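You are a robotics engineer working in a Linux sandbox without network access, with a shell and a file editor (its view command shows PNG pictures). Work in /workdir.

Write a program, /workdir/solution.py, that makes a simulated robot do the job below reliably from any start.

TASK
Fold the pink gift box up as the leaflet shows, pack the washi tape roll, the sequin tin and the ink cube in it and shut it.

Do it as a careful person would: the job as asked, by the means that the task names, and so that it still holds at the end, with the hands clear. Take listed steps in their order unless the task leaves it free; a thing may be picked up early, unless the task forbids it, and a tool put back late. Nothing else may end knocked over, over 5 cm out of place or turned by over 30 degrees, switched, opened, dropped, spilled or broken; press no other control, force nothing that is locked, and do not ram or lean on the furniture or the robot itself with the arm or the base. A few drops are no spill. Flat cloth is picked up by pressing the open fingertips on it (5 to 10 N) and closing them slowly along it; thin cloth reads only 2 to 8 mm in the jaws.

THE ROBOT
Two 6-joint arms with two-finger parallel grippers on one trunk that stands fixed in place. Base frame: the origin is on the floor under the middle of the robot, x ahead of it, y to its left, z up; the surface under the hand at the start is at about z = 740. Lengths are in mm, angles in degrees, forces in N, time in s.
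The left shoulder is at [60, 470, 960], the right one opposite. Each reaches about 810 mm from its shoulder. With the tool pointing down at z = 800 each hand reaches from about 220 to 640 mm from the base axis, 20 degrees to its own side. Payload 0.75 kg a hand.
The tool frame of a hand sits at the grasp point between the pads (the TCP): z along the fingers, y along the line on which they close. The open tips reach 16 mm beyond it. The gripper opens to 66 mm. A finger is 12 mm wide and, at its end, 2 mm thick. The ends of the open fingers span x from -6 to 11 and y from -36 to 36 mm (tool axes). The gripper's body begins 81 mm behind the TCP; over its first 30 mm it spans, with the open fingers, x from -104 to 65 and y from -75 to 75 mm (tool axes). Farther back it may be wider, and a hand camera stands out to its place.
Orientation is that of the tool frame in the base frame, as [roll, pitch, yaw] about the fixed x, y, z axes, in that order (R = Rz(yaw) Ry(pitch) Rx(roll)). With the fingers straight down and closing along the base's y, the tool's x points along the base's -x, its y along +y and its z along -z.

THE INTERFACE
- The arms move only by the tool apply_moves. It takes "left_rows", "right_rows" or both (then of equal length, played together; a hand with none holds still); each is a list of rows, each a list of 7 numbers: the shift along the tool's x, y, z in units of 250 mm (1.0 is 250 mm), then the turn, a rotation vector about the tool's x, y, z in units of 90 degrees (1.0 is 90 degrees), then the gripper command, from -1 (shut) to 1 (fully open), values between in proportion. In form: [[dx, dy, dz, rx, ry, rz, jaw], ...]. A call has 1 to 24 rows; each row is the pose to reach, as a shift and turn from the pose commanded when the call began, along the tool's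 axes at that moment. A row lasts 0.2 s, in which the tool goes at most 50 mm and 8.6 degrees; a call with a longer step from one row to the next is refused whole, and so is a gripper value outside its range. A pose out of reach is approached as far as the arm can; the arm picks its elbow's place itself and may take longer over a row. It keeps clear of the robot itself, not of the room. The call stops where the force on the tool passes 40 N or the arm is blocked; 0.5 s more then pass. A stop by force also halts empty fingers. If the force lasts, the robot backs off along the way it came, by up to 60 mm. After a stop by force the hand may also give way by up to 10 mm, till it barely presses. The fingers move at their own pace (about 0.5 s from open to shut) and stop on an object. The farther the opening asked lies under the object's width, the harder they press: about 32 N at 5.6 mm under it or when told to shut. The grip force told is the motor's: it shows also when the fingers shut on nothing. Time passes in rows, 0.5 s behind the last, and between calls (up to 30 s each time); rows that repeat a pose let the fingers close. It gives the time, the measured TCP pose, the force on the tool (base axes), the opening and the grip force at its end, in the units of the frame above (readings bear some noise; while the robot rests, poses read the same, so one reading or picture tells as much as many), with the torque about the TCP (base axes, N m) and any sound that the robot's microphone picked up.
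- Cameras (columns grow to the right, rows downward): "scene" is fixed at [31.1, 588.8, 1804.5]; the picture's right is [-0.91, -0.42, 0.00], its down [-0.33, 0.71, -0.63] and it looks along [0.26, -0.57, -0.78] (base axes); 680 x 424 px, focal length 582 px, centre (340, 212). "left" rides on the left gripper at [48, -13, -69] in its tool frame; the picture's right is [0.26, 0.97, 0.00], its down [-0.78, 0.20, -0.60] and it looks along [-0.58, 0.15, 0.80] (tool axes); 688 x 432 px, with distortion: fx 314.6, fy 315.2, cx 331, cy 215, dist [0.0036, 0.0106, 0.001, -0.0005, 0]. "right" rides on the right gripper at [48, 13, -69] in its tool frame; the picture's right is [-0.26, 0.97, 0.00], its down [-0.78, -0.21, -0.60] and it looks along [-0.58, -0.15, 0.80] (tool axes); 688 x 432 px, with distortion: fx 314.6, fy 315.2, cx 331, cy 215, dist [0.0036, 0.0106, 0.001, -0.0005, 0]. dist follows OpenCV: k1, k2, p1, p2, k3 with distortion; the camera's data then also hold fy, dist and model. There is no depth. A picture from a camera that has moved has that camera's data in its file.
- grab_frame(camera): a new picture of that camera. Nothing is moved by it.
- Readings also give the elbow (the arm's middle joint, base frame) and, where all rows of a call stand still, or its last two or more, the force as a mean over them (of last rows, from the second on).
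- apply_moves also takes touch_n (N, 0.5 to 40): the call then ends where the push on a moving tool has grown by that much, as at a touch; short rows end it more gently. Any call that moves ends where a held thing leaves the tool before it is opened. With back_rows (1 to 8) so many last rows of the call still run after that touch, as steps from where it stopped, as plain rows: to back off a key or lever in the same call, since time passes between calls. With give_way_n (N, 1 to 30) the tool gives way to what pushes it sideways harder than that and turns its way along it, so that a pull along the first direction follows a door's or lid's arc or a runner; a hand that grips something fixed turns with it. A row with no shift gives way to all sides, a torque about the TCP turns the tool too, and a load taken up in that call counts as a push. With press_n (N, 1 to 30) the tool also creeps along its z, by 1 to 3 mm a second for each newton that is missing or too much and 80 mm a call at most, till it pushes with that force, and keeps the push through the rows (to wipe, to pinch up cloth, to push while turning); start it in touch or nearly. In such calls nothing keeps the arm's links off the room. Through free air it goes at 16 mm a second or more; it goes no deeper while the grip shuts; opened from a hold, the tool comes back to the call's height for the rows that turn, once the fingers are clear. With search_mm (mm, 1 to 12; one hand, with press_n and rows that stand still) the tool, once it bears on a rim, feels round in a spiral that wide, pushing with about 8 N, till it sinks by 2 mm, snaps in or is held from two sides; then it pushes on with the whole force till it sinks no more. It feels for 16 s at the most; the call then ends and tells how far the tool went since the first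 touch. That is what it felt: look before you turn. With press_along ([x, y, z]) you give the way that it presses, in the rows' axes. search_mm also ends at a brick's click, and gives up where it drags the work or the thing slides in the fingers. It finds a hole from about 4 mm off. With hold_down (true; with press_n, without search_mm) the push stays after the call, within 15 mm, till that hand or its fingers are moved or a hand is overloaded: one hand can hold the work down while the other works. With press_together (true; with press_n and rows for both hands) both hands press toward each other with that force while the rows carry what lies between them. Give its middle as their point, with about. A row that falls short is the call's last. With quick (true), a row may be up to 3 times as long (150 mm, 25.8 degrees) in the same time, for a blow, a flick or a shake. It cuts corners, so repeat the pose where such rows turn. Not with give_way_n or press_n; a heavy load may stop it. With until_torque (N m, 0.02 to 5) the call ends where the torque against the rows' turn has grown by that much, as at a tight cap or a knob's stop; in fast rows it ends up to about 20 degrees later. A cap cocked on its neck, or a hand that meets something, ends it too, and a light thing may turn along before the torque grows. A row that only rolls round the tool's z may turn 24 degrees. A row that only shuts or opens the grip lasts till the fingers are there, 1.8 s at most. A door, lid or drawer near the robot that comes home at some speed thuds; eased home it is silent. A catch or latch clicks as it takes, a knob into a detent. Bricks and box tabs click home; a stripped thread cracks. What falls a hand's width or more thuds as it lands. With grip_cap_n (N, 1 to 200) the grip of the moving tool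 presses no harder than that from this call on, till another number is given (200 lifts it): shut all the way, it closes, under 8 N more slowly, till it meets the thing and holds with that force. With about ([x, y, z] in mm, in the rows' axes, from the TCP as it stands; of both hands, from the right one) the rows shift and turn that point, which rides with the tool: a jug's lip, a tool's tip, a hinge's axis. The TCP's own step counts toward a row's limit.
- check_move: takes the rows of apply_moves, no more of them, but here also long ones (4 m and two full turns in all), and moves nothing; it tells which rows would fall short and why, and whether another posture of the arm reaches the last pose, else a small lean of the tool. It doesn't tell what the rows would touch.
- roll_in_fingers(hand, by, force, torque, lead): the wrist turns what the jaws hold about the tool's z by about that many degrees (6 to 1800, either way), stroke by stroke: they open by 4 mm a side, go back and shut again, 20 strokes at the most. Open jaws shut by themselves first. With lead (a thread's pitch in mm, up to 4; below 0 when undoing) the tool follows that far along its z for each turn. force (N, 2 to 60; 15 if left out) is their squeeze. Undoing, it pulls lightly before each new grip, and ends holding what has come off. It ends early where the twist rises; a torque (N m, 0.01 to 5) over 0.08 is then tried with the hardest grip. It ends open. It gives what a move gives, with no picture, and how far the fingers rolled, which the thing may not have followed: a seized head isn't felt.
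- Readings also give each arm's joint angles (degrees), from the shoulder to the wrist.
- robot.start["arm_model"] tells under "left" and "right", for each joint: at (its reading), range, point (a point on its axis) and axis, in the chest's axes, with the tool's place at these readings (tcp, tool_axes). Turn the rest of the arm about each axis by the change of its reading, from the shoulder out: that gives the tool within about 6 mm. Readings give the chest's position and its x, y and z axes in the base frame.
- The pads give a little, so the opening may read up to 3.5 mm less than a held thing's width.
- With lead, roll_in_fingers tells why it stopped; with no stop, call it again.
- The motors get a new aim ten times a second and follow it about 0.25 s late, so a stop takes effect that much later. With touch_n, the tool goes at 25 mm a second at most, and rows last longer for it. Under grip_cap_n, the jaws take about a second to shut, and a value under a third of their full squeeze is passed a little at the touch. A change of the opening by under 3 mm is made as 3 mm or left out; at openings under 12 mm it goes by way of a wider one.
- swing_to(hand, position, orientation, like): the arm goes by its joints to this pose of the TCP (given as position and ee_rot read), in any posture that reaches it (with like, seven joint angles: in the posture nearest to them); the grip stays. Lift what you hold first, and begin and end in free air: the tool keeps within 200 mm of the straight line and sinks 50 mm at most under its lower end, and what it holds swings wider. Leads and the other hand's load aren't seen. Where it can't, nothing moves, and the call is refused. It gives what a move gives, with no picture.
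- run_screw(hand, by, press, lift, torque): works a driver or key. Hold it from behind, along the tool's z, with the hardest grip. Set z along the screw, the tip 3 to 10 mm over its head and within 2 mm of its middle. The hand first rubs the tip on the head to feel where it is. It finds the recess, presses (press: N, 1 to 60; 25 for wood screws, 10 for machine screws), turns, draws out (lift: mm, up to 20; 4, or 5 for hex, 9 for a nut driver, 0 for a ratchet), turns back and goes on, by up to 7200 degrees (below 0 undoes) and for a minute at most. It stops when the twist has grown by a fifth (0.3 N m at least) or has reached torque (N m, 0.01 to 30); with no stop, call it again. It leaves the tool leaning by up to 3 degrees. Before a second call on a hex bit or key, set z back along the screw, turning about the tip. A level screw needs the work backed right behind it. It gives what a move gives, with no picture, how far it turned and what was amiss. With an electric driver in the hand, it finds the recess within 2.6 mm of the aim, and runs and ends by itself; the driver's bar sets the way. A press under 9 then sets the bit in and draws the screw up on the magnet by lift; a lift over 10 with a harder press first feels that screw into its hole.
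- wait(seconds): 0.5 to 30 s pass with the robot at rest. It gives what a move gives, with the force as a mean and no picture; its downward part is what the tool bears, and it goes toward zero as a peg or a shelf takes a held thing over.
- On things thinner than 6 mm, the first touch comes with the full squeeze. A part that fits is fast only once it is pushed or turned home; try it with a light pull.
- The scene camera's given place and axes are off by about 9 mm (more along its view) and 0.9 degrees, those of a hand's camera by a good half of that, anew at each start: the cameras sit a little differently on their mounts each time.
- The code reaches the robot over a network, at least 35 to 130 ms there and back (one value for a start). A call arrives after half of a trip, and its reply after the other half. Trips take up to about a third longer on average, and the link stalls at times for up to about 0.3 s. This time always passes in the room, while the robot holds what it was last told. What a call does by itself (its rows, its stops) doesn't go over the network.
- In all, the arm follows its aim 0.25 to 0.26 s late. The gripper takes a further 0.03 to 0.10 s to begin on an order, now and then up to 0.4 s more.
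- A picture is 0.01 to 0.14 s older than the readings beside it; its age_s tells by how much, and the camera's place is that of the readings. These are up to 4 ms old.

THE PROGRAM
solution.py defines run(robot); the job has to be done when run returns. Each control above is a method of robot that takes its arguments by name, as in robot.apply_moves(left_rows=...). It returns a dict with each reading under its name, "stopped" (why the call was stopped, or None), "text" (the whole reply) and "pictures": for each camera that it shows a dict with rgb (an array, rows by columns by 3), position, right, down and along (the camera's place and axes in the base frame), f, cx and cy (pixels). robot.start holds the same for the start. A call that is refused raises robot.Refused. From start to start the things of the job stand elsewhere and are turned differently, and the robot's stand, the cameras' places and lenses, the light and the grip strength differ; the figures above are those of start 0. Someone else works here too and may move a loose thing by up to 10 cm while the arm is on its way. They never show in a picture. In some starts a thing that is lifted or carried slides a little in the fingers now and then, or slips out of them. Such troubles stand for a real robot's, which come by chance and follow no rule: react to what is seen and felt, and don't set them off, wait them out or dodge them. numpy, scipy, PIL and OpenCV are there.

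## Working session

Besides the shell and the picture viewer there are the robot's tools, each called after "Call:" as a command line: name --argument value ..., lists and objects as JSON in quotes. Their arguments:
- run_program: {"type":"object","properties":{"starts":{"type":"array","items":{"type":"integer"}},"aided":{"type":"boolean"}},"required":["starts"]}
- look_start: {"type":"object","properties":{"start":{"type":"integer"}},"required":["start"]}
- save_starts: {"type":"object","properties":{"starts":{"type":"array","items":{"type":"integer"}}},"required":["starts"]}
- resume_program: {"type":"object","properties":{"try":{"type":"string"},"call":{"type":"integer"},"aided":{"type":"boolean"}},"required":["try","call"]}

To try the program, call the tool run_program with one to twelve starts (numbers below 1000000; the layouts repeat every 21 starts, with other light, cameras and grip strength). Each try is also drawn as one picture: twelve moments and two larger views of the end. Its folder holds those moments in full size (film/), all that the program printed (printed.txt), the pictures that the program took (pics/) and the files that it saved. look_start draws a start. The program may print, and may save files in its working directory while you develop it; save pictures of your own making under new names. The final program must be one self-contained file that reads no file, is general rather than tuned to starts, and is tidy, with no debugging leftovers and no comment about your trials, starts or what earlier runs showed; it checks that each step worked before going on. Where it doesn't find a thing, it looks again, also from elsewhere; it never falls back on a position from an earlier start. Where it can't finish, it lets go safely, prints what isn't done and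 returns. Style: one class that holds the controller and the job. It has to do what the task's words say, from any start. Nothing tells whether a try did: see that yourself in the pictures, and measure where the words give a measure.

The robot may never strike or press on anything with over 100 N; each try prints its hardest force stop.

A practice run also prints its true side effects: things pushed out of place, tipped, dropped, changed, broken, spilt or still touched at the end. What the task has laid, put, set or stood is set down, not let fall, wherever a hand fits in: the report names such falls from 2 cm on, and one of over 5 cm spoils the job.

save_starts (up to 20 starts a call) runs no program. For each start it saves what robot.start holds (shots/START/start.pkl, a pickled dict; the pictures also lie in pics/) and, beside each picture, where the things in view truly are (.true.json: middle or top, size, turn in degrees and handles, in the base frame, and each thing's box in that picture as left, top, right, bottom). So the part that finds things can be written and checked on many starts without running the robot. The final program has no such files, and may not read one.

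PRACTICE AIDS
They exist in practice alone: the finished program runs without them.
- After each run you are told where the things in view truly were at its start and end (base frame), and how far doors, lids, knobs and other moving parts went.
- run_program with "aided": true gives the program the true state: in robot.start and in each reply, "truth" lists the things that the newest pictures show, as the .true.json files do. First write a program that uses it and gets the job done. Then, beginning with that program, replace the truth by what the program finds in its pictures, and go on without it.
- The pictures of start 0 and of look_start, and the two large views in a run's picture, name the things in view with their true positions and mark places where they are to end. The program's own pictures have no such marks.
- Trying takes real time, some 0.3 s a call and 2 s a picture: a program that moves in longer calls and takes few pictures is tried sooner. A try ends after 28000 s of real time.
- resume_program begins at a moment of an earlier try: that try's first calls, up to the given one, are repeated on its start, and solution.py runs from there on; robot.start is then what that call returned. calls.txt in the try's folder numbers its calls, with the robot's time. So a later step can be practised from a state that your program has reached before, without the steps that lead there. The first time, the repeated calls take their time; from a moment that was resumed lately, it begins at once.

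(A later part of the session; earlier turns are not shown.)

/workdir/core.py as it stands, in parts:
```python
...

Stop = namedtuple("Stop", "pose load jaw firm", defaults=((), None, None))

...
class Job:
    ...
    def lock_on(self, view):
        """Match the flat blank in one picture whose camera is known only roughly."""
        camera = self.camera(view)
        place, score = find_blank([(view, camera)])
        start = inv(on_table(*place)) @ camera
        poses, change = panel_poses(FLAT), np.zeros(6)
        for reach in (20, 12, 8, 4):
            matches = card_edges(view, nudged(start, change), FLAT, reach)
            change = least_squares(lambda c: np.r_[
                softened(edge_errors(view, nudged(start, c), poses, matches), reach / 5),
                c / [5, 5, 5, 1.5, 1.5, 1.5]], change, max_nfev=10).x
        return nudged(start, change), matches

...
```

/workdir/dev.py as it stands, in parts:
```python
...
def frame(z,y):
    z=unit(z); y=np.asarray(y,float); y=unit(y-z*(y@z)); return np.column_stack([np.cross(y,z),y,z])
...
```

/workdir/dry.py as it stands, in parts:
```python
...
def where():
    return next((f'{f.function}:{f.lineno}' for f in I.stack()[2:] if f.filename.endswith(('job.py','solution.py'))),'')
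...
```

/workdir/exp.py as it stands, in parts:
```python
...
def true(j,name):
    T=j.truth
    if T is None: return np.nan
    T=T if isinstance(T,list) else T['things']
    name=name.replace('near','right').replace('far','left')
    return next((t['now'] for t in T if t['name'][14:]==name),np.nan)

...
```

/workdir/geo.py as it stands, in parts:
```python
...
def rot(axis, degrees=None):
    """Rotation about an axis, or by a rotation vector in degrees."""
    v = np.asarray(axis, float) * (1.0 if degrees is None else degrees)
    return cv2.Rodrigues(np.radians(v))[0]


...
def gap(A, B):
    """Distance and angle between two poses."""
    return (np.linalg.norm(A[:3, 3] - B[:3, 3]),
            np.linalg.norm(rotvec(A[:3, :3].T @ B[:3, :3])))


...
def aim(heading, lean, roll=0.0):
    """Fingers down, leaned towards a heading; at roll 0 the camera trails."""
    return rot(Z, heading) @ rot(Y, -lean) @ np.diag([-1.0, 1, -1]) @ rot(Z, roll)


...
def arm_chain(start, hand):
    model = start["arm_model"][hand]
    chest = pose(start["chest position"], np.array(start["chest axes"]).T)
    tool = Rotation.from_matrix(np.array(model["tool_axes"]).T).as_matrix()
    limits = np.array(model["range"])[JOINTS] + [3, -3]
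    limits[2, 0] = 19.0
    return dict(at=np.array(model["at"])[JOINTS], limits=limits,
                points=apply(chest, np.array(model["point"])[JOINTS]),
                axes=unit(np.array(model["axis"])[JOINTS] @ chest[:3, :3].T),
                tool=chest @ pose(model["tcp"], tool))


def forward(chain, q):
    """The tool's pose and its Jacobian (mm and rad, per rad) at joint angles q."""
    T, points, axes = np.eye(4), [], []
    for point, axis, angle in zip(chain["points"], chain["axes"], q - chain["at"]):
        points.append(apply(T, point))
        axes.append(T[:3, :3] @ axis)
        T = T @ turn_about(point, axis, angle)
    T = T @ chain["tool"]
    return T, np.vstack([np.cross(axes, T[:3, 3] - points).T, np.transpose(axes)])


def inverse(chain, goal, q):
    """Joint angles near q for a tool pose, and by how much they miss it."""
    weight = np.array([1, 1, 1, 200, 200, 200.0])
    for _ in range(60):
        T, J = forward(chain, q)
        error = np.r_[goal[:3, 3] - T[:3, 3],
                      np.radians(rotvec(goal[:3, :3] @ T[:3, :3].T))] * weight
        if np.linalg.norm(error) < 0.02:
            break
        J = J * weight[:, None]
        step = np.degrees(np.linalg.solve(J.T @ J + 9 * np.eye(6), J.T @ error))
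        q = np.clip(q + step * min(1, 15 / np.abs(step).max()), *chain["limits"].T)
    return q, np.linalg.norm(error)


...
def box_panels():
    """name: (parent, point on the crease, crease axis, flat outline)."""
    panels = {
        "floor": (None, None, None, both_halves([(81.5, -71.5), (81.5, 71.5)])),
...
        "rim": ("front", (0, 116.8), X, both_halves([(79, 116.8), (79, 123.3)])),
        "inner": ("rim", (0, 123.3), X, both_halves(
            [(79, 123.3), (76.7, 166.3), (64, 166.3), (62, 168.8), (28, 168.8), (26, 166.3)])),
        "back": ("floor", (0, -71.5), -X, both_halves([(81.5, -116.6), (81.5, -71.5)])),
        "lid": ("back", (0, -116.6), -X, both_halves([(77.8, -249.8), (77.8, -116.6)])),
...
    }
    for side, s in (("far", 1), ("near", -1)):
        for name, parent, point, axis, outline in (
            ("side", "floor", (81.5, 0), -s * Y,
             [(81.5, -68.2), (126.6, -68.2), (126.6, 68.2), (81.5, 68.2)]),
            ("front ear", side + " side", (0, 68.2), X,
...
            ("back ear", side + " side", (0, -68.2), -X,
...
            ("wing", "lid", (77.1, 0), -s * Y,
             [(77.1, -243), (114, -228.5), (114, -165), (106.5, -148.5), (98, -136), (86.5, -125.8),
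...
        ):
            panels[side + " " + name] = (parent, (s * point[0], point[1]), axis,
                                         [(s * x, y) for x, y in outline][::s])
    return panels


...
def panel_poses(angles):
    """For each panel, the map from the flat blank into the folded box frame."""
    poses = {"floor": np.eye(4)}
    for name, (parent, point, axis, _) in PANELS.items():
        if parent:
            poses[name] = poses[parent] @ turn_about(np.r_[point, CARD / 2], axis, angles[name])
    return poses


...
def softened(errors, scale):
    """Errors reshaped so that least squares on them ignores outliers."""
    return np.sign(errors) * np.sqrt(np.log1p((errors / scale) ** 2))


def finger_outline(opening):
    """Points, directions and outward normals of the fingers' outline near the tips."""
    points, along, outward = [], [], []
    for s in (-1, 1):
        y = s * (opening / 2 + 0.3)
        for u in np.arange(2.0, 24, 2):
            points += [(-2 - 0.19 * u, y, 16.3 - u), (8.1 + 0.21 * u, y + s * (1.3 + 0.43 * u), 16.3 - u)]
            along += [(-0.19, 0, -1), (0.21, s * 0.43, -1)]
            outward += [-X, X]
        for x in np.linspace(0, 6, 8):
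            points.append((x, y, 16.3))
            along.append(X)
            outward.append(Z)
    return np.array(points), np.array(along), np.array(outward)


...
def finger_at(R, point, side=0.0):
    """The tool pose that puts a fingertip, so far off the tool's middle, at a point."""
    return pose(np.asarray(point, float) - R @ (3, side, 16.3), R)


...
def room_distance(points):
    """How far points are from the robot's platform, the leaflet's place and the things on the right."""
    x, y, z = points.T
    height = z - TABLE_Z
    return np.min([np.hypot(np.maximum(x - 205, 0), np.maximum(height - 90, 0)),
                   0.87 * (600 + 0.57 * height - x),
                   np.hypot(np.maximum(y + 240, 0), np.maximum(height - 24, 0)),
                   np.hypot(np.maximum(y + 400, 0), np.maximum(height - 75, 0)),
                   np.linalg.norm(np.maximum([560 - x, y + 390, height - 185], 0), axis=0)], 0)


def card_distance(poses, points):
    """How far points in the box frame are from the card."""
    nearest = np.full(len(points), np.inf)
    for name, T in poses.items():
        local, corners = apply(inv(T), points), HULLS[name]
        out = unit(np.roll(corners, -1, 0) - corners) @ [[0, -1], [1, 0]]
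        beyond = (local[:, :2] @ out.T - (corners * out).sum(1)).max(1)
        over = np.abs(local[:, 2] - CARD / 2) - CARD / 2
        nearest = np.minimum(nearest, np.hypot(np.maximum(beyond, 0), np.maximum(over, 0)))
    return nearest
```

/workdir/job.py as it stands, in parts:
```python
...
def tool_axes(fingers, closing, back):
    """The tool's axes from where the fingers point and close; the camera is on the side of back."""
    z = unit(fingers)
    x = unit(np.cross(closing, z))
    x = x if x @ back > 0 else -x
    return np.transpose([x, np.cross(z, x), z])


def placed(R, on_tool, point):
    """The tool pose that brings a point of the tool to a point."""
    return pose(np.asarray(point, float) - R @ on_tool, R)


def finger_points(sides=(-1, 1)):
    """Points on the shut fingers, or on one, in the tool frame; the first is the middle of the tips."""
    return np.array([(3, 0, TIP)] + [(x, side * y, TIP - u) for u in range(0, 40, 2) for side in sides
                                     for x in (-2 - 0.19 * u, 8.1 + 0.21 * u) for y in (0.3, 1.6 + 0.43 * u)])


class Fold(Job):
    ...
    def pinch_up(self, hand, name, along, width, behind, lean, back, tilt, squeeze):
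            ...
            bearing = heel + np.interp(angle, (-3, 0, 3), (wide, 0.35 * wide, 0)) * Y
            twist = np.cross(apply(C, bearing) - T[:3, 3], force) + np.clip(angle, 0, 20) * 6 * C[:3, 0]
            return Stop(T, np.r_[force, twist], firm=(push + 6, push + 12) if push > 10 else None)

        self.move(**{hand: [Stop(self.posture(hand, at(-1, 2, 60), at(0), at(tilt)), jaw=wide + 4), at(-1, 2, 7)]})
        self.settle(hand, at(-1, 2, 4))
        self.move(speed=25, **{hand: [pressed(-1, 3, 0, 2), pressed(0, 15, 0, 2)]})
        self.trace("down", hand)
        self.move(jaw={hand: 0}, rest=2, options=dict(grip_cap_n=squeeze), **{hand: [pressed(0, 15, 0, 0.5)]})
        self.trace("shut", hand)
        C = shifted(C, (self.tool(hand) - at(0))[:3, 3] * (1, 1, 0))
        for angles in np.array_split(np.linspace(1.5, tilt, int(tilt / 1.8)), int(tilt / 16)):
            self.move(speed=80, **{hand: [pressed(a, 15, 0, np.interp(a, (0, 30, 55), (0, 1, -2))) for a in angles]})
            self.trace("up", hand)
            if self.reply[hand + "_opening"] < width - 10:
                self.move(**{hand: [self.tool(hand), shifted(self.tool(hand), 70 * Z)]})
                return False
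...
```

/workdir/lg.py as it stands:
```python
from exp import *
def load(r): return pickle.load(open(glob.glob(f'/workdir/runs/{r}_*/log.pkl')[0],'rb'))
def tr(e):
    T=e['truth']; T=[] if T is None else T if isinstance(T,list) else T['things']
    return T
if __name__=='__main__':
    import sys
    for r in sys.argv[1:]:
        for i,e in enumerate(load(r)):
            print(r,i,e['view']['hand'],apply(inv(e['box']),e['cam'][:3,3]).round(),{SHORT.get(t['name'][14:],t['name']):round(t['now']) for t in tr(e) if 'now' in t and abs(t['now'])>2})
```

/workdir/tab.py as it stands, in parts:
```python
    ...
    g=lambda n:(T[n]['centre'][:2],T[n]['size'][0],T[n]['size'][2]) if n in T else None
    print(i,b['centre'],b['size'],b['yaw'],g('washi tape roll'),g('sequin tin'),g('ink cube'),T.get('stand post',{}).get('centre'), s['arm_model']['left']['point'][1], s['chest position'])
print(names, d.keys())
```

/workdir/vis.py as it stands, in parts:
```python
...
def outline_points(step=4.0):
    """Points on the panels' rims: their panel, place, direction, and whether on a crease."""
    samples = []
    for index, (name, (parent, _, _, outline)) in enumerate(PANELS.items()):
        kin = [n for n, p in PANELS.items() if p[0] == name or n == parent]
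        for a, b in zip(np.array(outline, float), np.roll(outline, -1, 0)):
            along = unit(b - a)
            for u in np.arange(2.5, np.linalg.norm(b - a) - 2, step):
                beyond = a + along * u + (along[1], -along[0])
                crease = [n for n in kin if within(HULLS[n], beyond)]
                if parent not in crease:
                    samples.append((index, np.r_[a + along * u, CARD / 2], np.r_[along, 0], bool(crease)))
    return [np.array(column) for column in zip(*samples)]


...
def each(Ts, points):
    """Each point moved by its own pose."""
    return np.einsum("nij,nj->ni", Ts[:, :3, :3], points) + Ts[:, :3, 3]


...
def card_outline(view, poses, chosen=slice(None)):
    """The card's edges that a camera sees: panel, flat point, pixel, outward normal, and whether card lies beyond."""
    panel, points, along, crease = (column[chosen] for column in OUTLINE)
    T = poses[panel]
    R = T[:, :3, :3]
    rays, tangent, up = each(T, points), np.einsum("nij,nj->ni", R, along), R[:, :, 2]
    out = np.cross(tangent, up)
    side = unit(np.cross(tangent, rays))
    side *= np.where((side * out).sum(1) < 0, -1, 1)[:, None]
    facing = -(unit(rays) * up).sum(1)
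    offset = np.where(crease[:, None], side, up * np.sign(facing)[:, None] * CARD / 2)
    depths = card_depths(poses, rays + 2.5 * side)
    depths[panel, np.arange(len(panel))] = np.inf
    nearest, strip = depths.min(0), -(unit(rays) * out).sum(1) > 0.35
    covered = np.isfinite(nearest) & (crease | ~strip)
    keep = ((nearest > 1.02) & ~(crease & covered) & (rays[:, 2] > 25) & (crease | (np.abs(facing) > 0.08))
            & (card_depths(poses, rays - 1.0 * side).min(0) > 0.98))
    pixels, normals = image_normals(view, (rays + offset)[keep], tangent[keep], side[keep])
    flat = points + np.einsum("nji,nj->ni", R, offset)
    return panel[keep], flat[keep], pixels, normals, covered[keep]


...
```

```bash
cd /workdir && cat > p1.py <<'E'
"""Folds the pink gift box, packs the tape roll, the tin and the ink cube in it and shuts it.

The hand cameras are calibrated on the flat blank. From then on the robot fits a model
of the folded card to new pictures after every step and takes the first step of the
leaflet that the pictures show to be unfinished. Lengths are in mm, angles in degrees.
"""
import re
from collections import Counter, namedtuple

import cv2
import numpy as np
from scipy.ndimage import map_coordinates
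from scipy.optimize import least_squares
from scipy.spatial.transform import Rotation

HANDS = ("left", "right")
OTHER = {"left": "right", "right": "left"}
SIGN = {"left": 1, "right": -1}
X, Y, Z = np.eye(3)
TABLE_Z = 740.0

# ---------------------------------------------------------------- poses


def sin(degrees):
    return np.sin(np.radians(degrees))


def cos(degrees):
    return np.cos(np.radians(degrees))


def unit(v):
    v = np.asarray(v, float)
    return v / np.maximum(np.linalg.norm(v, axis=-1, keepdims=True), 1e-9)


def rot(axis, degrees=1.0):
    """Rotation about an axis, or by a rotation vector in degrees."""
    return cv2.Rodrigues(np.radians(np.asarray(axis, float) * degrees))[0]


def rotvec(R):
    return Rotation.from_matrix(R).as_rotvec(degrees=True)


def pose(p=(0, 0, 0), R=np.eye(3)):
    T = np.eye(4)
    T[:3, :3], T[:3, 3] = R, p
    return T


def inv(T):
    return pose(-T[:3, :3].T @ T[:3, 3], T[:3, :3].T)


def apply(T, points):
    return np.asarray(points, float) @ T[:3, :3].T + T[:3, 3]


def turn_about(point, axis, degrees):
    R = rot(axis, degrees)
    return pose(point - R @ point, R)


def shifted(T, shift):
    return pose(shift) @ T


def backed(T, distance):
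    """A tool pose drawn back along the fingers."""
    return T @ pose((0, 0, -distance))


def nudged(T, change):
    """A pose shifted and turned in place by a 6-vector."""
    return pose(T[:3, 3] + change[:3], rot(change[3:6]) @ T[:3, :3])


def blend(A, B, u):
    R = A[:3, :3] @ rot(rotvec(A[:3, :3].T @ B[:3, :3]) * u)
    return pose(A[:3, 3] + (B[:3, 3] - A[:3, 3]) * u, R)


def gap(A, B):
    """Distance and angle between two poses."""
    return np.linalg.norm(A[:3, 3] - B[:3, 3]), np.linalg.norm(rotvec(A[:3, :3].T @ B[:3, :3]))


def on_table(x, y, yaw):
    return pose((x, y, TABLE_Z), rot(Z, yaw))


def place_of(T):
    return np.r_[T[:2, 3], rotvec(T[:3, :3])[2]]


# ---------------------------------------------------------------- arms and hands

JOINTS = [0, 1, 3, 4, 5, 6]
STICTION = np.array([0.13, 0.8, 0.45, 0.2, 0.2, 0.2])  # how far a joint rests short of its order
STIFFNESS = np.array([90, 265, 227, 25, 37, 20.0])  # N m per radian
TIP = 16.3
FULL_GRIP = {"grip_cap_n": 200}
MOUNT = {
    "left": pose((47.7, -12.5, -70.2), np.transpose(
        [(.2556, .9668, .0005), (-.7757, .2056, -.5967), (-.5770, .1521, .8025)])),
    "right": pose((47.7, 12.7, -69.0), np.transpose(
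        [(-.2571, .9664, 0), (-.7757, -.2063, -.5964), (-.5764, -.1533, .8027)])),
}

# A point of a path: the tool's pose (or joint angles to swing to), the force to exert there,
# the opening, and the least and most that the motors are to press down.
Stop = namedtuple("Stop", "pose load jaw firm", defaults=((), None, None))


def arm_chain(start, hand):
    model = start["arm_model"][hand]
    chest = pose(start["chest position"], np.array(start["chest axes"]).T)
    tool = Rotation.from_matrix(np.array(model["tool_axes"]).T).as_matrix()
    limits = np.array(model["range"])[JOINTS] + [3, -3]
    limits[2, 0] = 19.0
    return dict(at=np.array(model["at"])[JOINTS], limits=limits,
                points=apply(chest, np.array(model["point"])[JOINTS]),
                axes=unit(np.array(model["axis"])[JOINTS] @ chest[:3, :3].T),
                tool=chest @ pose(model["tcp"], tool))


def forward(chain, q):
    """The tool's pose and its Jacobian (mm and rad, per rad) at joint angles q."""
    T, points, axes = np.eye(4), [], []
    for point, axis, angle in zip(chain["points"], chain["axes"], q - chain["at"]):
        points.append(apply(T, point))
        axes.append(T[:3, :3] @ axis)
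        T = T @ turn_about(point, axis, angle)
    T = T @ chain["tool"]
    return T, np.vstack([np.cross(axes, T[:3, 3] - points).T, np.transpose(axes)])


def inverse(chain, goal, q):
    """Joint angles near q for a tool pose, and by how much they miss it."""
    weight = np.array([1, 1, 1, 200, 200, 200.0])
    for _ in range(60):
        T, J = forward(chain, q)
        error = np.r_[goal[:3, 3] - T[:3, 3], np.radians(rotvec(goal[:3, :3] @ T[:3, :3].T))] * weight
        if np.linalg.norm(error) < 0.02:
            break
        J = J * weight[:, None]
        step = np.degrees(np.linalg.solve(J.T @ J + 9 * np.eye(6), J.T @ error))
        q = np.clip(q + step * min(1, 15 / np.abs(step).max()), *chain["limits"].T)
    return q, np.linalg.norm(error)


def aim(heading, lean, roll=0.0):
    """Fingers down, leaned towards a heading; at roll 0 the camera trails."""
    return rot(Z, heading) @ rot(Y, -lean) @ np.diag([-1.0, 1, -1]) @ rot(Z, roll)


def tool_axes(fingers, closing, back):
    """The tool's axes from where the fingers point and close; the camera is on the side of back."""
    z = unit(fingers)
    x = unit(np.cross(closing, z))
    x = x if x @ back > 0 else -x
    return np.transpose([x, np.cross(z, x), z])


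def placed(R, on_tool, point):
    """The tool pose that brings a point of the tool to a point."""
    return pose(np.asarray(point, float) - R @ on_tool, R)


def finger_at(R, point, side=0.0):
    """The tool pose that puts a fingertip, so far off the tool's middle, at a point."""
    return placed(R, (3, side, TIP), point)


def viewpoint(hand, target, R, distance):
    """The tool pose that shows a target in the part of the picture that the fingers leave clear."""
    return placed(R, MOUNT[hand][:3, 3] + distance * unit([-0.36, 0.1 * SIGN[hand], 0.93]), target)


def finger_points(sides=(-1, 1)):
    """Points on the shut fingers, or on one, in the tool frame; the first is the middle of the tips."""
    return np.array([(3, 0, TIP)] + [
        (x, side * y, TIP - u) for u in range(0, 40, 2) for side in sides
        for x in (-2 - 0.19 * u, 8.1 + 0.21 * u) for y in (0.3, 1.6 + 0.43 * u)])


def finger_outline(opening):
    """Points, directions and outward normals of the fingers' outline near the tips."""
    points, along, outward = [], [], []
    for s in (-1, 1):
        y = s * (opening / 2 + 0.3)
        for u in np.arange(2.0, 24, 2):
            points += [(-2 - 0.19 * u, y, TIP - u), (8.1 + 0.21 * u, y + s * (1.3 + 0.43 * u), TIP - u)]
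            along += [(-0.19, 0, -1), (0.21, s * 0.43, -1)]
            outward += [-X, X]
        for x in np.linspace(0, 6, 8):
            points.append((x, y, TIP))
            along.append(X)
            outward.append(Z)
    return np.array(points), np.array(along), np.array(outward)


def hand_spheres(hand, opening):
    """Spheres (x, y, z, radius) that fill out a gripper in its tool frame; twelve are the fingers."""
    fingers = [(3, side * (opening / 2 + 0.8 + 0.215 * u), TIP - u, 4 + 0.2 * u)
               for side in (-1, 1) for u in (4, 13, 24, 38, 56, 80)]
    return np.array(fingers + [(5, y, -104, 29) for y in (-34, 0, 34)] + [
        (-78, 0, -108, 31), (-45, 0, -108, 31), (50, MOUNT[hand][1, 3], -83, 20),
        (0, 0, -150, 36), (0, 0, -200, 40)])


def room_distance(points):
    """How far points are from the robot's platform, the leaflet's place and the things on the right."""
    x, y, z = points.T
    height = z - TABLE_Z
    return np.min([np.hypot(np.maximum(x - 205, 0), np.maximum(height - 90, 0)),
                   0.87 * (600 + 0.57 * height - x),
                   np.hypot(np.maximum(y + 240, 0), np.maximum(height - 24, 0)),
                   np.hypot(np.maximum(y + 400, 0), np.maximum(height - 75, 0)),
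                   np.linalg.norm(np.maximum([560 - x, y + 390, height - 185], 0), axis=0)], 0)


# ---------------------------------------------------------------- the box
# Box frame: origin on the table under the middle of the floor, y towards the
# front wall, x towards the far side wall.

CARD = 3.0


def both_halves(half):
    return half + [(-x, y) for x, y in half[::-1]]


def box_panels():
    """name: (parent, point on the crease, crease axis, flat outline)."""
    panels = {
        "floor": (None, None, None, both_halves([(81.5, -71.5), (81.5, 71.5)])),
        "front": ("floor", (0, 71.5), X, both_halves([(83, 71.5), (83, 116.8)])),
        "rim": ("front", (0, 116.8), X, both_halves([(79, 116.8), (79, 123.3)])),
        "inner": ("rim", (0, 123.3), X, both_halves(
            [(79, 123.3), (76.7, 166.3), (64, 166.3), (62, 168.8), (28, 168.8), (26, 166.3)])),
        "back": ("floor", (0, -71.5), -X, both_halves([(81.5, -116.6), (81.5, -71.5)])),
        "lid": ("back", (0, -116.6), -X, both_halves([(77.8, -249.8), (77.8, -116.6)])),
        "flap": ("lid", (0, -249.8), -X, both_halves([(60.5, -285.5), (72.5, -249.8)])),
    }
    for side, s in (("far", 1), ("near", -1)):
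        for name, parent, point, axis, outline in (
            ("side", "floor", (81.5, 0), -s * Y,
             [(81.5, -68.2), (126.6, -68.2), (126.6, 68.2), (81.5, 68.2)]),
            ("front ear", side + " side", (0, 68.2), X,
             [(85.5, 68.2), (124.6, 68.2), (124.6, 106.8), (115.6, 126.8), (85.5, 126.8)]),
            ("back ear", side + " side", (0, -68.2), -X,
             [(85.5, -120), (114.5, -120), (124.6, -101), (124.6, -68.2), (85.5, -68.2)]),
            ("wing", "lid", (77.1, 0), -s * Y,
             [(77.1, -243), (114, -228.5), (114, -165), (106.5, -148.5), (98, -136), (86.5, -125.8),
              (77.1, -122.5)]),
        ):
            panels[side + " " + name] = (parent, (s * point[0], point[1]), axis,
                                         [(s * x, y) for x, y in outline][::s])
    return panels


def half_planes(outline):
    """The sides of an outline's convex hull, as rows (a, b, c) with a x + b y + c > 0 outside."""
    hull = cv2.convexHull(np.float32(outline))[:, 0].astype(float)
    out = unit(np.roll(hull, -1, 0) - hull) @ [[0, -1], [1, 0]]
    return np.resize(np.c_[out, -(hull * out).sum(1)], (7, 3))


PANELS = box_panels()
NAMES = list(PANELS)
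CREASES = NAMES[1:]
FLAT = dict.fromkeys(CREASES, 0.0)
BOUNDS = np.array([half_planes(panel[3]) for panel in PANELS.values()])
CORNERS = [np.c_[panel[3], np.full(len(panel[3]), CARD / 2)] for panel in PANELS.values()]


def beyond(name, points):
    """How far points of the flat blank lie outside a panel."""
    bounds = BOUNDS[NAMES.index(name)]
    return (points[..., :2] @ bounds[:, :2].T + bounds[:, 2]).max(-1)


def panel_poses(angles):
    """For each panel, the map from the flat blank into the folded box frame."""
    poses = {"floor": np.eye(4)}
    for name in CREASES:
        parent, point, axis, _ = PANELS[name]
        poses[name] = poses[parent] @ turn_about(np.r_[point, CARD / 2], axis, angles[name])
    return poses


def stacked(angles):
    return np.array(list(panel_poses(angles).values()))


def card_distance(poses, points):
    """How far points in the box frame are from the card."""
    nearest = np.full(len(points), np.inf)
    for name, T in poses.items():
        local = apply(inv(T), points)
        over = np.abs(local[:, 2] - CARD / 2) - CARD / 2
        nearest = np.minimum(nearest, np.hypot(np.maximum(beyond(name, local), 0), np.maximum(over, 0)))
    return nearest


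def sprung_back(top):
    """The angle at which a crease rests after it was held at an angle."""
    return 0.655 * (top - 11)


def outline_points(step=4.0):
    """Points on the panels' rims: their panel, place, direction, and whether on a crease."""
    samples = []
    for index, (name, corners) in enumerate(zip(NAMES, CORNERS)):
        parent = PANELS[name][0]
        kin = [n for n, panel in PANELS.items() if panel[0] == name or n == parent]
        for a, b in zip(corners, np.roll(corners, -1, 0)):
            along = unit(b - a)
            for u in np.arange(2.5, np.linalg.norm(b - a) - 2, step):
                joined = [n for n in kin if beyond(n, a + along * u + np.cross(along, Z)) <= 0]
                if parent not in joined:
                    samples.append((index, a + along * u, along, bool(joined)))
    return [np.array(column) for column in zip(*samples)]


OUTLINE = outline_points()

# ---------------------------------------------------------------- pictures


def project(lens, local):
    depth = np.maximum(local[..., 2], 1e-3)
    x, y = np.clip(local[..., 0] / depth, -4, 4), np.clip(local[..., 1] / depth, -4, 4)
    k1, k2, p1, p2, _ = lens.get("dist", np.zeros(5))
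    r = x * x + y * y
    grow = 1 + k1 * r + k2 * r * r
    u = x * grow + 2 * p1 * x * y + p2 * (r + 2 * x * x)
    v = y * grow + 2 * p2 * x * y + p1 * (r + 2 * y * y)
    return np.stack([lens["f"] * u + lens["cx"], lens.get("fy", lens["f"]) * v + lens["cy"]], -1)


def sample(image, pixels):
    return map_coordinates(image, [pixels[..., 1], pixels[..., 0]], order=1, cval=np.nan)


def analyse(picture):
    """A picture with its brightness (1 is the table), its pinkness (1 is the card) and what the robot leaves shown."""
    rgb = cv2.GaussianBlur(picture["rgb"].astype(np.float32), (0, 0), 0.7)
    logs = np.log(rgb + 12)
    light = rgb.max(2) / np.percentile(rgb.mean(2), 92)
    magenta = logs @ (1, -2, 1)
    pink = (magenta - min(np.percentile(magenta[light > 0.6], 15), 0.05)) / 0.4
    plain = (light > 0.6) & (np.abs(pink) < 0.25) & (np.ptp(logs, axis=2) < 0.35)
    white = np.median(rgb[plain], 0) if plain.sum() > 500 else np.full(3, rgb.max())
    tint = rgb / white @ (1, -2, 1)
    tint /= np.median(tint[pink > 0.7]) if (pink > 0.7).sum() > 500 else 0.4
    dark = np.uint8((light < 0.42) & (pink < 0.85) & (logs[..., 1] - logs[..., 0] < 0.3))
    shown = 1.0 - cv2.dilate(cv2.morphologyEx(dark, cv2.MORPH_OPEN, np.ones((6, 6))), np.ones((5, 5)))
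    votes = np.float32(np.clip(4 * pink - 2, -1, 1) * shown)
    return dict(picture, light=light, shown=shown, votes=votes, colour=logs - np.log(white + 12),
                layers=np.float32(np.dstack([tint, logs.mean(2), pink, shown])),
                coarse=cv2.resize(votes, None, fx=0.5, fy=0.5, interpolation=cv2.INTER_AREA))


def softened(errors, scale):
    """Errors reshaped so that least squares on them ignores outliers."""
    return np.sign(errors) * np.sqrt(np.log1p((errors / scale) ** 2))


def peaks(strength, offsets, preferred):
    """Along each row: the offset of the most preferred peak, and its strength."""
    k = np.clip(preferred.argmax(1), 1, len(offsets) - 2)
    a, b, c = (strength[np.arange(len(k)), k + i] for i in (-1, 0, 1))
    return offsets[k] + 0.25 * np.clip((a - c) / np.minimum(a - 2 * b + c, -1e-9), -2, 2), b


def image_normals(lens, local, along, outward):
    pixels = project(lens, local)
    normals = unit(project(lens, local + 0.2 * along) - pixels) @ [[0, -1], [1, 0]]
    side = ((project(lens, local + 0.2 * outward) - pixels) * normals).sum(1)
    return pixels, normals * np.where(side < 0, -1, 1)[:, None]


def each(poses, points):
    """Each point moved by its own pose."""
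    return np.einsum("nij,nj->ni", poses[:, :3, :3], points) + poses[:, :3, 3]


def card_depths(poses, rays):
    """How far along each ray from the camera each panel lies; inf where the ray misses it."""
    back = poses[:, :3, :3].transpose(0, 2, 1)
    eye, rays = -back @ poses[:, :3, 3:], back @ rays.T
    u = (CARD / 2 - eye[:, 2]) / np.where(np.abs(rays[:, 2]) < 1e-6, 1e-6, rays[:, 2])
    outside = BOUNDS[..., :2] @ (eye[:, :2] + u[:, None] * rays[:, :2]) + BOUNDS[..., 2:]
    return np.where((u > 0) & (outside.max(1) <= 0), u, np.inf)


def card_outline(view, poses):
    """The edges that a camera sees of panels posed in its frame.

    Gives their panel, flat point, pixel and outward normal, and whether card lies beyond them.
    """
    panel, points, along, crease = OUTLINE
    R = poses[panel, :3, :3]
    rays, tangent, up = each(poses[panel], points), np.einsum("nij,nj->ni", R, along), R[:, :, 2]
    out, side = np.cross(tangent, up), unit(np.cross(tangent, rays))
    side *= np.where((side * out).sum(1) < 0, -1, 1)[:, None]
    facing, cut_shows = -(unit(rays) * up).sum(1), -(unit(rays) * out).sum(1) > 0.35
    offset = np.where(crease[:, None], side, up * np.sign(facing)[:, None] * CARD / 2)
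    depths = card_depths(poses, rays + 2.5 * side)
    depths[panel, np.arange(len(panel))] = np.inf
    covered = np.isfinite(depths.min(0)) & (crease | ~cut_shows)
    keep = ((depths.min(0) > 1.02) & (card_depths(poses, rays - side).min(0) > 0.98) & (rays[:, 2] > 25)
            & np.where(crease, ~covered, np.abs(facing) > 0.08))
    pixels, normals = image_normals(view, (rays + offset)[keep], tangent[keep], side[keep])
    return panel[keep], (points + np.einsum("nji,nj->ni", R, offset))[keep], pixels, normals, covered[keep]


def edge_profiles(view, pixels, normals, covered, offsets):
    """How much each point, moved along its normal, looks like the card's edge, and whether it is shown."""
    def layers(step):
        at = np.float32(pixels[:, None] + normals[:, None] * (offsets[:, None] + step))
        return np.moveaxis(cv2.remap(view["layers"], at, None, cv2.INTER_LINEAR), 2, 0)

    if not len(pixels):
        return np.zeros((2, 0, len(offsets)))
    inner, outer = layers(-1.5), layers(1.5)
    tint, grey, pink, _ = inner - outer
    strength = np.where(covered[:, None], np.hypot(grey / 0.25, pink / 0.35) * (outer[2] > 0.4),
                        np.minimum(tint / 0.55, 1.6 * pink + 0.3))
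    shown = inner[3] * outer[3]
    return np.maximum(strength, 0) * (inner[2] > 0.4) * shown, shown


def agreement(view, poses):
    """How well the card's silhouette covers the pink, and its edges lie on edges."""
    mask = np.zeros(view["coarse"].shape, np.uint8)
    for T, corners in zip(poses, CORNERS):
        local = apply(T, corners)
        if local[:, 2].min() > 25:
            cv2.fillPoly(mask, [np.int32((project(view, local) - 0.5) * 8)], 1, shift=4)
    strength, shown = edge_profiles(view, *card_outline(view, poses)[2:], np.array([-1.0, 1.0]))
    return (0.16 * cv2.mean(view["coarse"], mask)[0] * cv2.countNonZero(mask)
            + ((np.minimum(strength, 1).max(1) - 0.35) * shown.min(1)).sum())


Matches = namedtuple("Matches", "panel flat pixels normals sought")


def match_edges(view, poses, reach):
    """The card's edges that are found within so many pixels of their places."""
    panel, flat, pixels, normals, covered = card_outline(view, poses)
    offsets = np.arange(-reach - 0.5, reach + 0.6, 0.5)
    strength, shown = edge_profiles(view, pixels, normals, covered, offsets)
    offset, strength = peaks(strength, offsets, np.tanh(strength) * (1 - 0.3 * (offsets / reach) ** 2))
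    sought = shown[:, len(offsets) // 2] > 0.9
    good = sought & (strength > 0.5)
    return Matches(panel[good], flat[good], (pixels + normals * offset[:, None])[good], normals[good],
                   sought.sum())


def misses(view, poses, found):
    return ((project(view, each(poses[found.panel], found.flat)) - found.pixels) * found.normals).sum(1)


def find_blank(views, cameras):
    """Rough place (x, y, yaw) of the flat blank in pictures, and how well it matches."""
    cell, half, votes = 4.0, 85, 0.0
    xs, ys = np.arange(150, 750, cell), np.arange(-480, 400, cell)
    grid = np.stack(np.broadcast_arrays(xs[:, None], ys[None], TABLE_Z + CARD), -1)
    for view, camera in zip(views, cameras):
        local = apply(inv(camera), grid)
        votes = votes + np.nan_to_num(sample(view["votes"], project(view, local))) * (local[..., 2] > 25)
    votes, best = np.float32(np.clip(votes, -1, 1)), (None, -np.inf)
    for yaw in np.arange(-60, 60.1, 1.5):
        shape = np.zeros((2 * half + 1, 2 * half + 1), np.float32)
        for corners in CORNERS:
            cv2.fillPoly(shape, [np.int32(((corners @ rot(Z, yaw).T)[:, 1::-1] / cell + half) * 16)], 1.0, shift=4)
        kernel = 2 * shape - cv2.dilate(shape, np.ones((13, 13)))
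        score = cv2.filter2D(votes, -1, kernel, borderType=cv2.BORDER_CONSTANT) / np.abs(kernel).sum()
        i, j = np.unravel_index(score.argmax(), score.shape)
        if score[i, j] > best[1]:
            best = (np.array([xs[i], ys[j], yaw]), score[i, j])
    return best


def lock_on(view, camera):
    """Match the flat blank in one picture whose camera is known only roughly."""
    start, change = inv(on_table(*find_blank([view], [camera])[0])) @ camera, np.zeros(6)
    flat = stacked(FLAT)
    for reach in (20, 12, 8, 4):
        found = match_edges(view, inv(nudged(start, change)) @ flat, reach)
        change = least_squares(lambda c: np.r_[
            softened(misses(view, inv(nudged(start, c)) @ flat, found), reach / 5),
            c / [5, 5, 5, 1.5, 1.5, 1.5]], change, max_nfev=10).x
    return found


def fit_mount(hand, views):
    """The camera's shift on a hand, from the open fingers' outline, and that outline's errors for any mount."""
    lens, light = views[0], np.minimum(np.max([view["light"] for view in views], 0), 0.7)
    points, along, outward = finger_outline(np.median([view["opening"] for view in views]))
    shift = np.zeros(3)

    def errors(mount):
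        return ((project(lens, apply(inv(mount), points)) - pixels) * normals).sum(1)[rise > 0.12]

    for reach in (40, 25, 12, 6, 3):
        T = inv(shifted(MOUNT[hand], shift))
        pixels, normals = image_normals(lens, apply(T, points), along @ T[:3, :3].T, outward @ T[:3, :3].T)
        offsets = np.arange(-reach - 1.5, reach + 1.6, 0.5)
        profile = sample(light, pixels[:, None] + normals[:, None] * offsets[:, None])
        rise, offsets = np.nan_to_num(profile[:, 6:] - profile[:, :-6]), offsets[3:-3]
        offset, rise = peaks(rise, offsets, rise * (1 - 0.25 * (offsets / reach) ** 2))
        pixels = pixels + normals * offset[:, None]
        shift = least_squares(lambda s: np.r_[softened(errors(shifted(MOUNT[hand], s)), reach / 4), s / 10], shift).x
    return shift, errors


def fit_box(views, cameras, place, angles, free):
    """Fit the box's place and its creases to pictures; the free creases may stand anywhere in their ranges.

    Gives the place, the angles, and the share of the edges in view that were found.
    """
    first = np.r_[place, [angles[name] for name in CREASES]]
    spread = np.r_[30, 30, 10, [12 if name in free else 2.5 for name in CREASES]]

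    def poses(x):
        folded = on_table(*x[:3]) @ stacked(dict(zip(CREASES, x[3:])))
        return [inv(camera) @ folded for camera in cameras]

    def score(x):
        return sum(map(agreement, views, poses(x))) - 2 * np.log1p(((x - first) / spread) ** 2).sum()

    def climb(x):
        best, moves = score(x), np.vstack([np.eye(3, len(x)), -np.eye(3, len(x))])
        moves[:, 2] *= 0.4
        for step in (20, 8, 3):
            for _ in range(8):
                scores = [score(x + step * move) for move in moves]
                if max(scores) <= best:
                    break
                x, best = x + step * moves[np.argmax(scores)], max(scores)
        return x

    def scan(x):
        for name, (low, high) in free.items():
            values = np.r_[x[3 + CREASES.index(name)], np.arange(low, high, 3)]
            tries = np.tile(x, (len(values), 1))
            tries[:, 3 + CREASES.index(name)] = values
            x = max(tries, key=score)
        return x

    def refine(x, reaches):
        centre = x.copy()

        def errors(x):
            seen = np.concatenate(list(map(misses, views, poses(x), found)))
            return np.r_[softened(seen, reach / 4) / 2, (x - centre) / spread]

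        for reach in reaches:
            found = [match_edges(view, seen, reach) for view, seen in zip(views, poses(x))]
            x = least_squares(errors, x, max_nfev=6).x
        return x, sum(len(f.panel) for f in found) / (sum(f.sought for f in found) + 10)

    x, _ = refine(scan(climb(first)), (12, 6, 3))
    x, share = refine(scan(x), (6, 3, 2))
    return x[:3], dict(zip(CREASES, x[3:])), share


# ---------------------------------------------------------------- the things to pack

# Its width, whether it is square, its spot on the box's floor, and its colour as
# least differences between the logarithms of red, green and blue.
Thing = namedtuple("Thing", "width square spot colour")
THINGS = {
    "washi tape roll": Thing(49, False, (-24, -24), [((-1, 1, 0), 0.28), ((-1, 0, 1), 0.2)]),
    "sequin tin": Thing(42, False, (34, 14), [((0, 1, -1), 0.62), ((-1, 1, 0), -0.45)]),
    "ink cube": Thing(35, True, (-32, 32), [((0, -1, 1), 0.33), ((-1, 0, 1), 0.08)]),
}
THING_HEIGHT = 20.0


def thing_corners(thing):
    """The corners of a thing that stands at the origin."""
    turns = np.arange(45, 405, 90 if thing.square else 12)
    ring = np.c_[cos(turns), sin(turns)] * thing.width / (np.sqrt(2) if thing.square else 2)
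    return np.array([(x, y, z) for x, y in ring for z in (1.0, THING_HEIGHT)])


def find_thing(view, camera, thing, level):
    """The place (x, y, yaw) of a thing that stands at a height over the table, or None."""
    mask = np.uint8(np.all([view["colour"] @ weights > least for weights, least in thing.colour], 0))
    mask = cv2.morphologyEx(cv2.morphologyEx(mask, cv2.MORPH_OPEN, np.ones((2, 2))), cv2.MORPH_CLOSE, np.ones((5, 5)))
    ways = np.c_[cos(np.arange(0, 360, 15)), sin(np.arange(0, 360, 15))]
    corners, best = thing_corners(thing) + level * Z, (0.55, None)
    for contour in cv2.findContours(mask, cv2.RETR_EXTERNAL, cv2.CHAIN_APPROX_SIMPLE)[0]:
        hull = cv2.convexHull(contour)[:, 0].astype(float)
        middle = (hull.min(0) + hull.max(0)) / 2
        ray = camera[:3, :3] @ np.r_[(middle - (view["cx"], view["cy"])) / view["f"], 1]
        depth = (TABLE_Z + level + THING_HEIGHT / 2 - camera[2, 3]) / min(ray[2], -1e-3)
        if not 0.5 < np.ptp(hull, axis=0).max() * depth / view["f"] / thing.width < 2.2:
            continue

        def errors(place):
            pixels = project(view, apply(inv(camera) @ on_table(*place), corners))
            return ((pixels @ ways.T).max(0) - (hull @ ways.T).max(0)) * depth / view["f"]

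        for yaw in (0, 30, 60) if thing.square else (0,):
            start = np.r_[(camera[:3, 3] + depth * ray)[:2], yaw]
            place = least_squares(lambda p: np.r_[softened(errors(p), 1.5), (p - start) / 40], start).x
            error = errors(place)
            quality = np.mean(1 / (1 + (error / (1.5 + depth / 200)) ** 2))
            if error.min() > -3 - depth / 100 and quality > best[0]:
                best = (quality, place)
    return best[1]
E
cat > it.py <<'E'
import pickle,glob,json,time,sys
from p1 import *
from lg import load,tr
np.set_printoptions(precision=1,suppress=True)
for r in ('068','069'):
  for i,e in enumerate(load(r)):
    if e['view']['hand']=='scene': continue
    v=analyse(e['view']); out=[]
    for n,th in THINGS.items():
        T=[t for t in tr(e) if t['name']==n]
        lev=3 if T and T[0]['centre'][2]>751.5 else 0
        if T and T[0]['centre'][2]>756: continue
        p=find_thing(v,e['cam'],th,lev)
        if p is not None: out.append((n[:4],(p[:2]-T[0]['centre'][:2]-np.array((6.6,-3.8))).round(1).tolist() if T else ('FALSE',p),round((p[2]-T[0]['yaw']+45)%90-45) if T and th.square else ''))
    if out: print(r,i,e['view']['hand'][0],round(e['cam'][2,3]-740),out)
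for s in range(20):
    st=pickle.load(open(f'shots/{s}/start.pkl','rb')); out=[]
    for c,p in st['pictures'].items():
        T=json.load(open(glob.glob(f'shots/{s}/pics/*{c}*.true.json')[0])); T=T if isinstance(T,list) else T['things']
        v=analyse(p); cam=pose(p['position'],np.transpose([p['right'],p['down'],p['along']]))
        for n,th in THINGS.items():
            q=find_thing(v,cam,th,0); t=[t for t in T if t['name']==n]
            if q is not None: out.append(c[0]+n[0]+':'+(str(round(np.linalg.norm(q[:2]-t[0]['centre'][:2]))) if t else f'FALSE{q}'))
    print(s,*out)
E
python it.py
```

```text
068 6 r 227 [('sequ', [3.5, 0.7], ''), ('ink ', [6.3, -2.1], -10)]
068 10 r 224 [('sequ', [3.7, 0.7], ''), ('ink ', [5.8, -2.2], -11)]
068 13 r 224 [('wash', [-0.5, 0.4], ''), ('sequ', [1.3, -1.8], '')]
068 23 l 217 [('ink ', [8.9, -15.5], 20)]
068 24 r 231 [('wash', [0.8, 0.5], ''), ('sequ', [-4.2, 0.3], ''), ('ink ', [5.5, 0.7], -4)]
068 25 r 153 [('wash', [-1.4, 0.7], ''), ('sequ', [0.4, 2.1], '')]
068 26 r 113 [('wash', [-1.1, 0.7], '')]
068 27 r 88 [('wash', [-1.9, 0.5], ''), ('sequ', [14.4, 6.0], '')]
068 29 r 89 [('wash', [-0.3, 1.9], '')]
068 30 r 157 [('wash', [0.3, 3.7], '')]
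068 31 r 231 [('sequ', [-3.5, -0.1], ''), ('ink ', [3.6, -0.5], -3)]
068 32 r 147 [('sequ', [1.1, 2.3], ''), ('ink ', [0.9, -0.5], -2)]
068 33 r 104 [('sequ', [-1.1, 1.2], '')]
068 34 r 79 [('sequ', [-1.8, 0.4], '')]
068 36 r 77 [('sequ', [0.7, 1.4], '')]
068 37 r 148 [('sequ', [1.7, 4.5], '')]
068 38 r 232 [('ink ', [1.7, -0.7], -2)]
068 39 r 146 [('ink ', [3.0, -2.9], -10)]
068 40 r 105 [('ink ', [-0.8, -1.2], 1)]
068 41 r 78 [('ink ', [-1.2, -1.3], -2)]
068 42 r 131 [('sequ', [5.3, 2.6], '')]
068 43 r 79 [('ink ', [1.1, 3.7], -2)]
068 44 r 149 [('sequ', [5.9, 2.6], ''), ('ink ', [3.8, 6.8], -12)]
068 45 r 228 [('wash', [3.4, 6.0], ''), ('sequ', [3.4, 9.1], ''), ('ink ', [4.2, 8.2], -4)]
069 1 r 221 [('wash', [-0.2, -0.6], ''), ('sequ', [1.2, -1.3], '')]
069 11 l 217 [('wash', [186.9, -450.6], '')]
069 12 r 232 [('wash', [0.8, 0.9], ''), ('sequ', [2.7, 3.1], ''), ('ink ', [5.9, 1.1], -5)]
069 13 r 153 [('wash', [-1.2, 0.7], ''), ('sequ', [0.4, 1.5], '')]
069 14 r 113 [('wash', [-1.2, 0.6], ''), ('sequ', [0.6, 1.8], '')]
069 15 r 87 [('wash', [-1.5, 0.3], '')]
069 17 r 91 [('wash', [-0.3, 3.4], '')]
069 19 r 231 [('sequ', [1.0, 1.7], ''), ('ink ', [3.1, 0.1], -2)]
069 20 r 147 [('sequ', [0.9, 1.9], ''), ('ink ', [0.8, -0.5], -3)]
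069 21 r 105 [('sequ', [-1.4, 0.9], '')]
069 22 r 78 [('sequ', [-0.5, 1.0], '')]
069 24 r 80 [('sequ', [0.2, 1.1], '')]
069 25 r 146 [('sequ', [0.8, 4.9], '')]
069 26 r 233 [('ink ', [1.4, -0.4], -1)]
069 27 r 153 [('ink ', [-0.1, -1.1], 1)]
069 28 r 111 [('ink ', [-0.7, -1.1], 1)]
069 29 r 85 [('ink ', [-0.7, -1.5], -2)]
069 30 r 144 [('sequ', [1.8, 1.7], '')]
069 31 r 87 [('ink ', [3.1, 7.1], -6)]
069 32 r 159 [('sequ', [4.4, 2.7], ''), ('ink ', [1.4, 4.6], -2)]
069 33 r 228 [('sequ', [3.0, 9.1], ''), ('ink ', [6.1, 7.6], -4)]
0 si:12 ri:25
1 sw:17 ss:7 si:10
2 sw:251 ss:15 si:15 rw:32 ri:31
3 sw:24 ss:17 si:14 rw:11 rs:10 ri:10
4 sw:308 si:2280 rs:32
5 sw:417 si:35 rw:11 ri:11
6 sw:52 ss:26 rw:18 ri:27
7 rw:13 ri:15
8 sw:19 ss:19 si:27 rw:14 rs:16 ri:14
9 ss:19 si:20 rs:15 ri:20
10 sw:14 si:16 rw:13
11 si:51
12 sw:13 ss:9 si:9 rs:9 ri:7
13 sw:322 si:3034 ri:8
14 sw:222 ss:15 si:12 rs:2 ri:8
15 sw:6 ss:7 si:5 rw:19 rs:8 ri:23
16 sw:39 si:32 rw:22 rs:17 ri:24
17 sw:79 ss:1610 si:2586 rw:17 ri:6
18 ss:1923 si:40 rs:11 ri:20
19 sw:15 ss:15 si:16 ri:30
```

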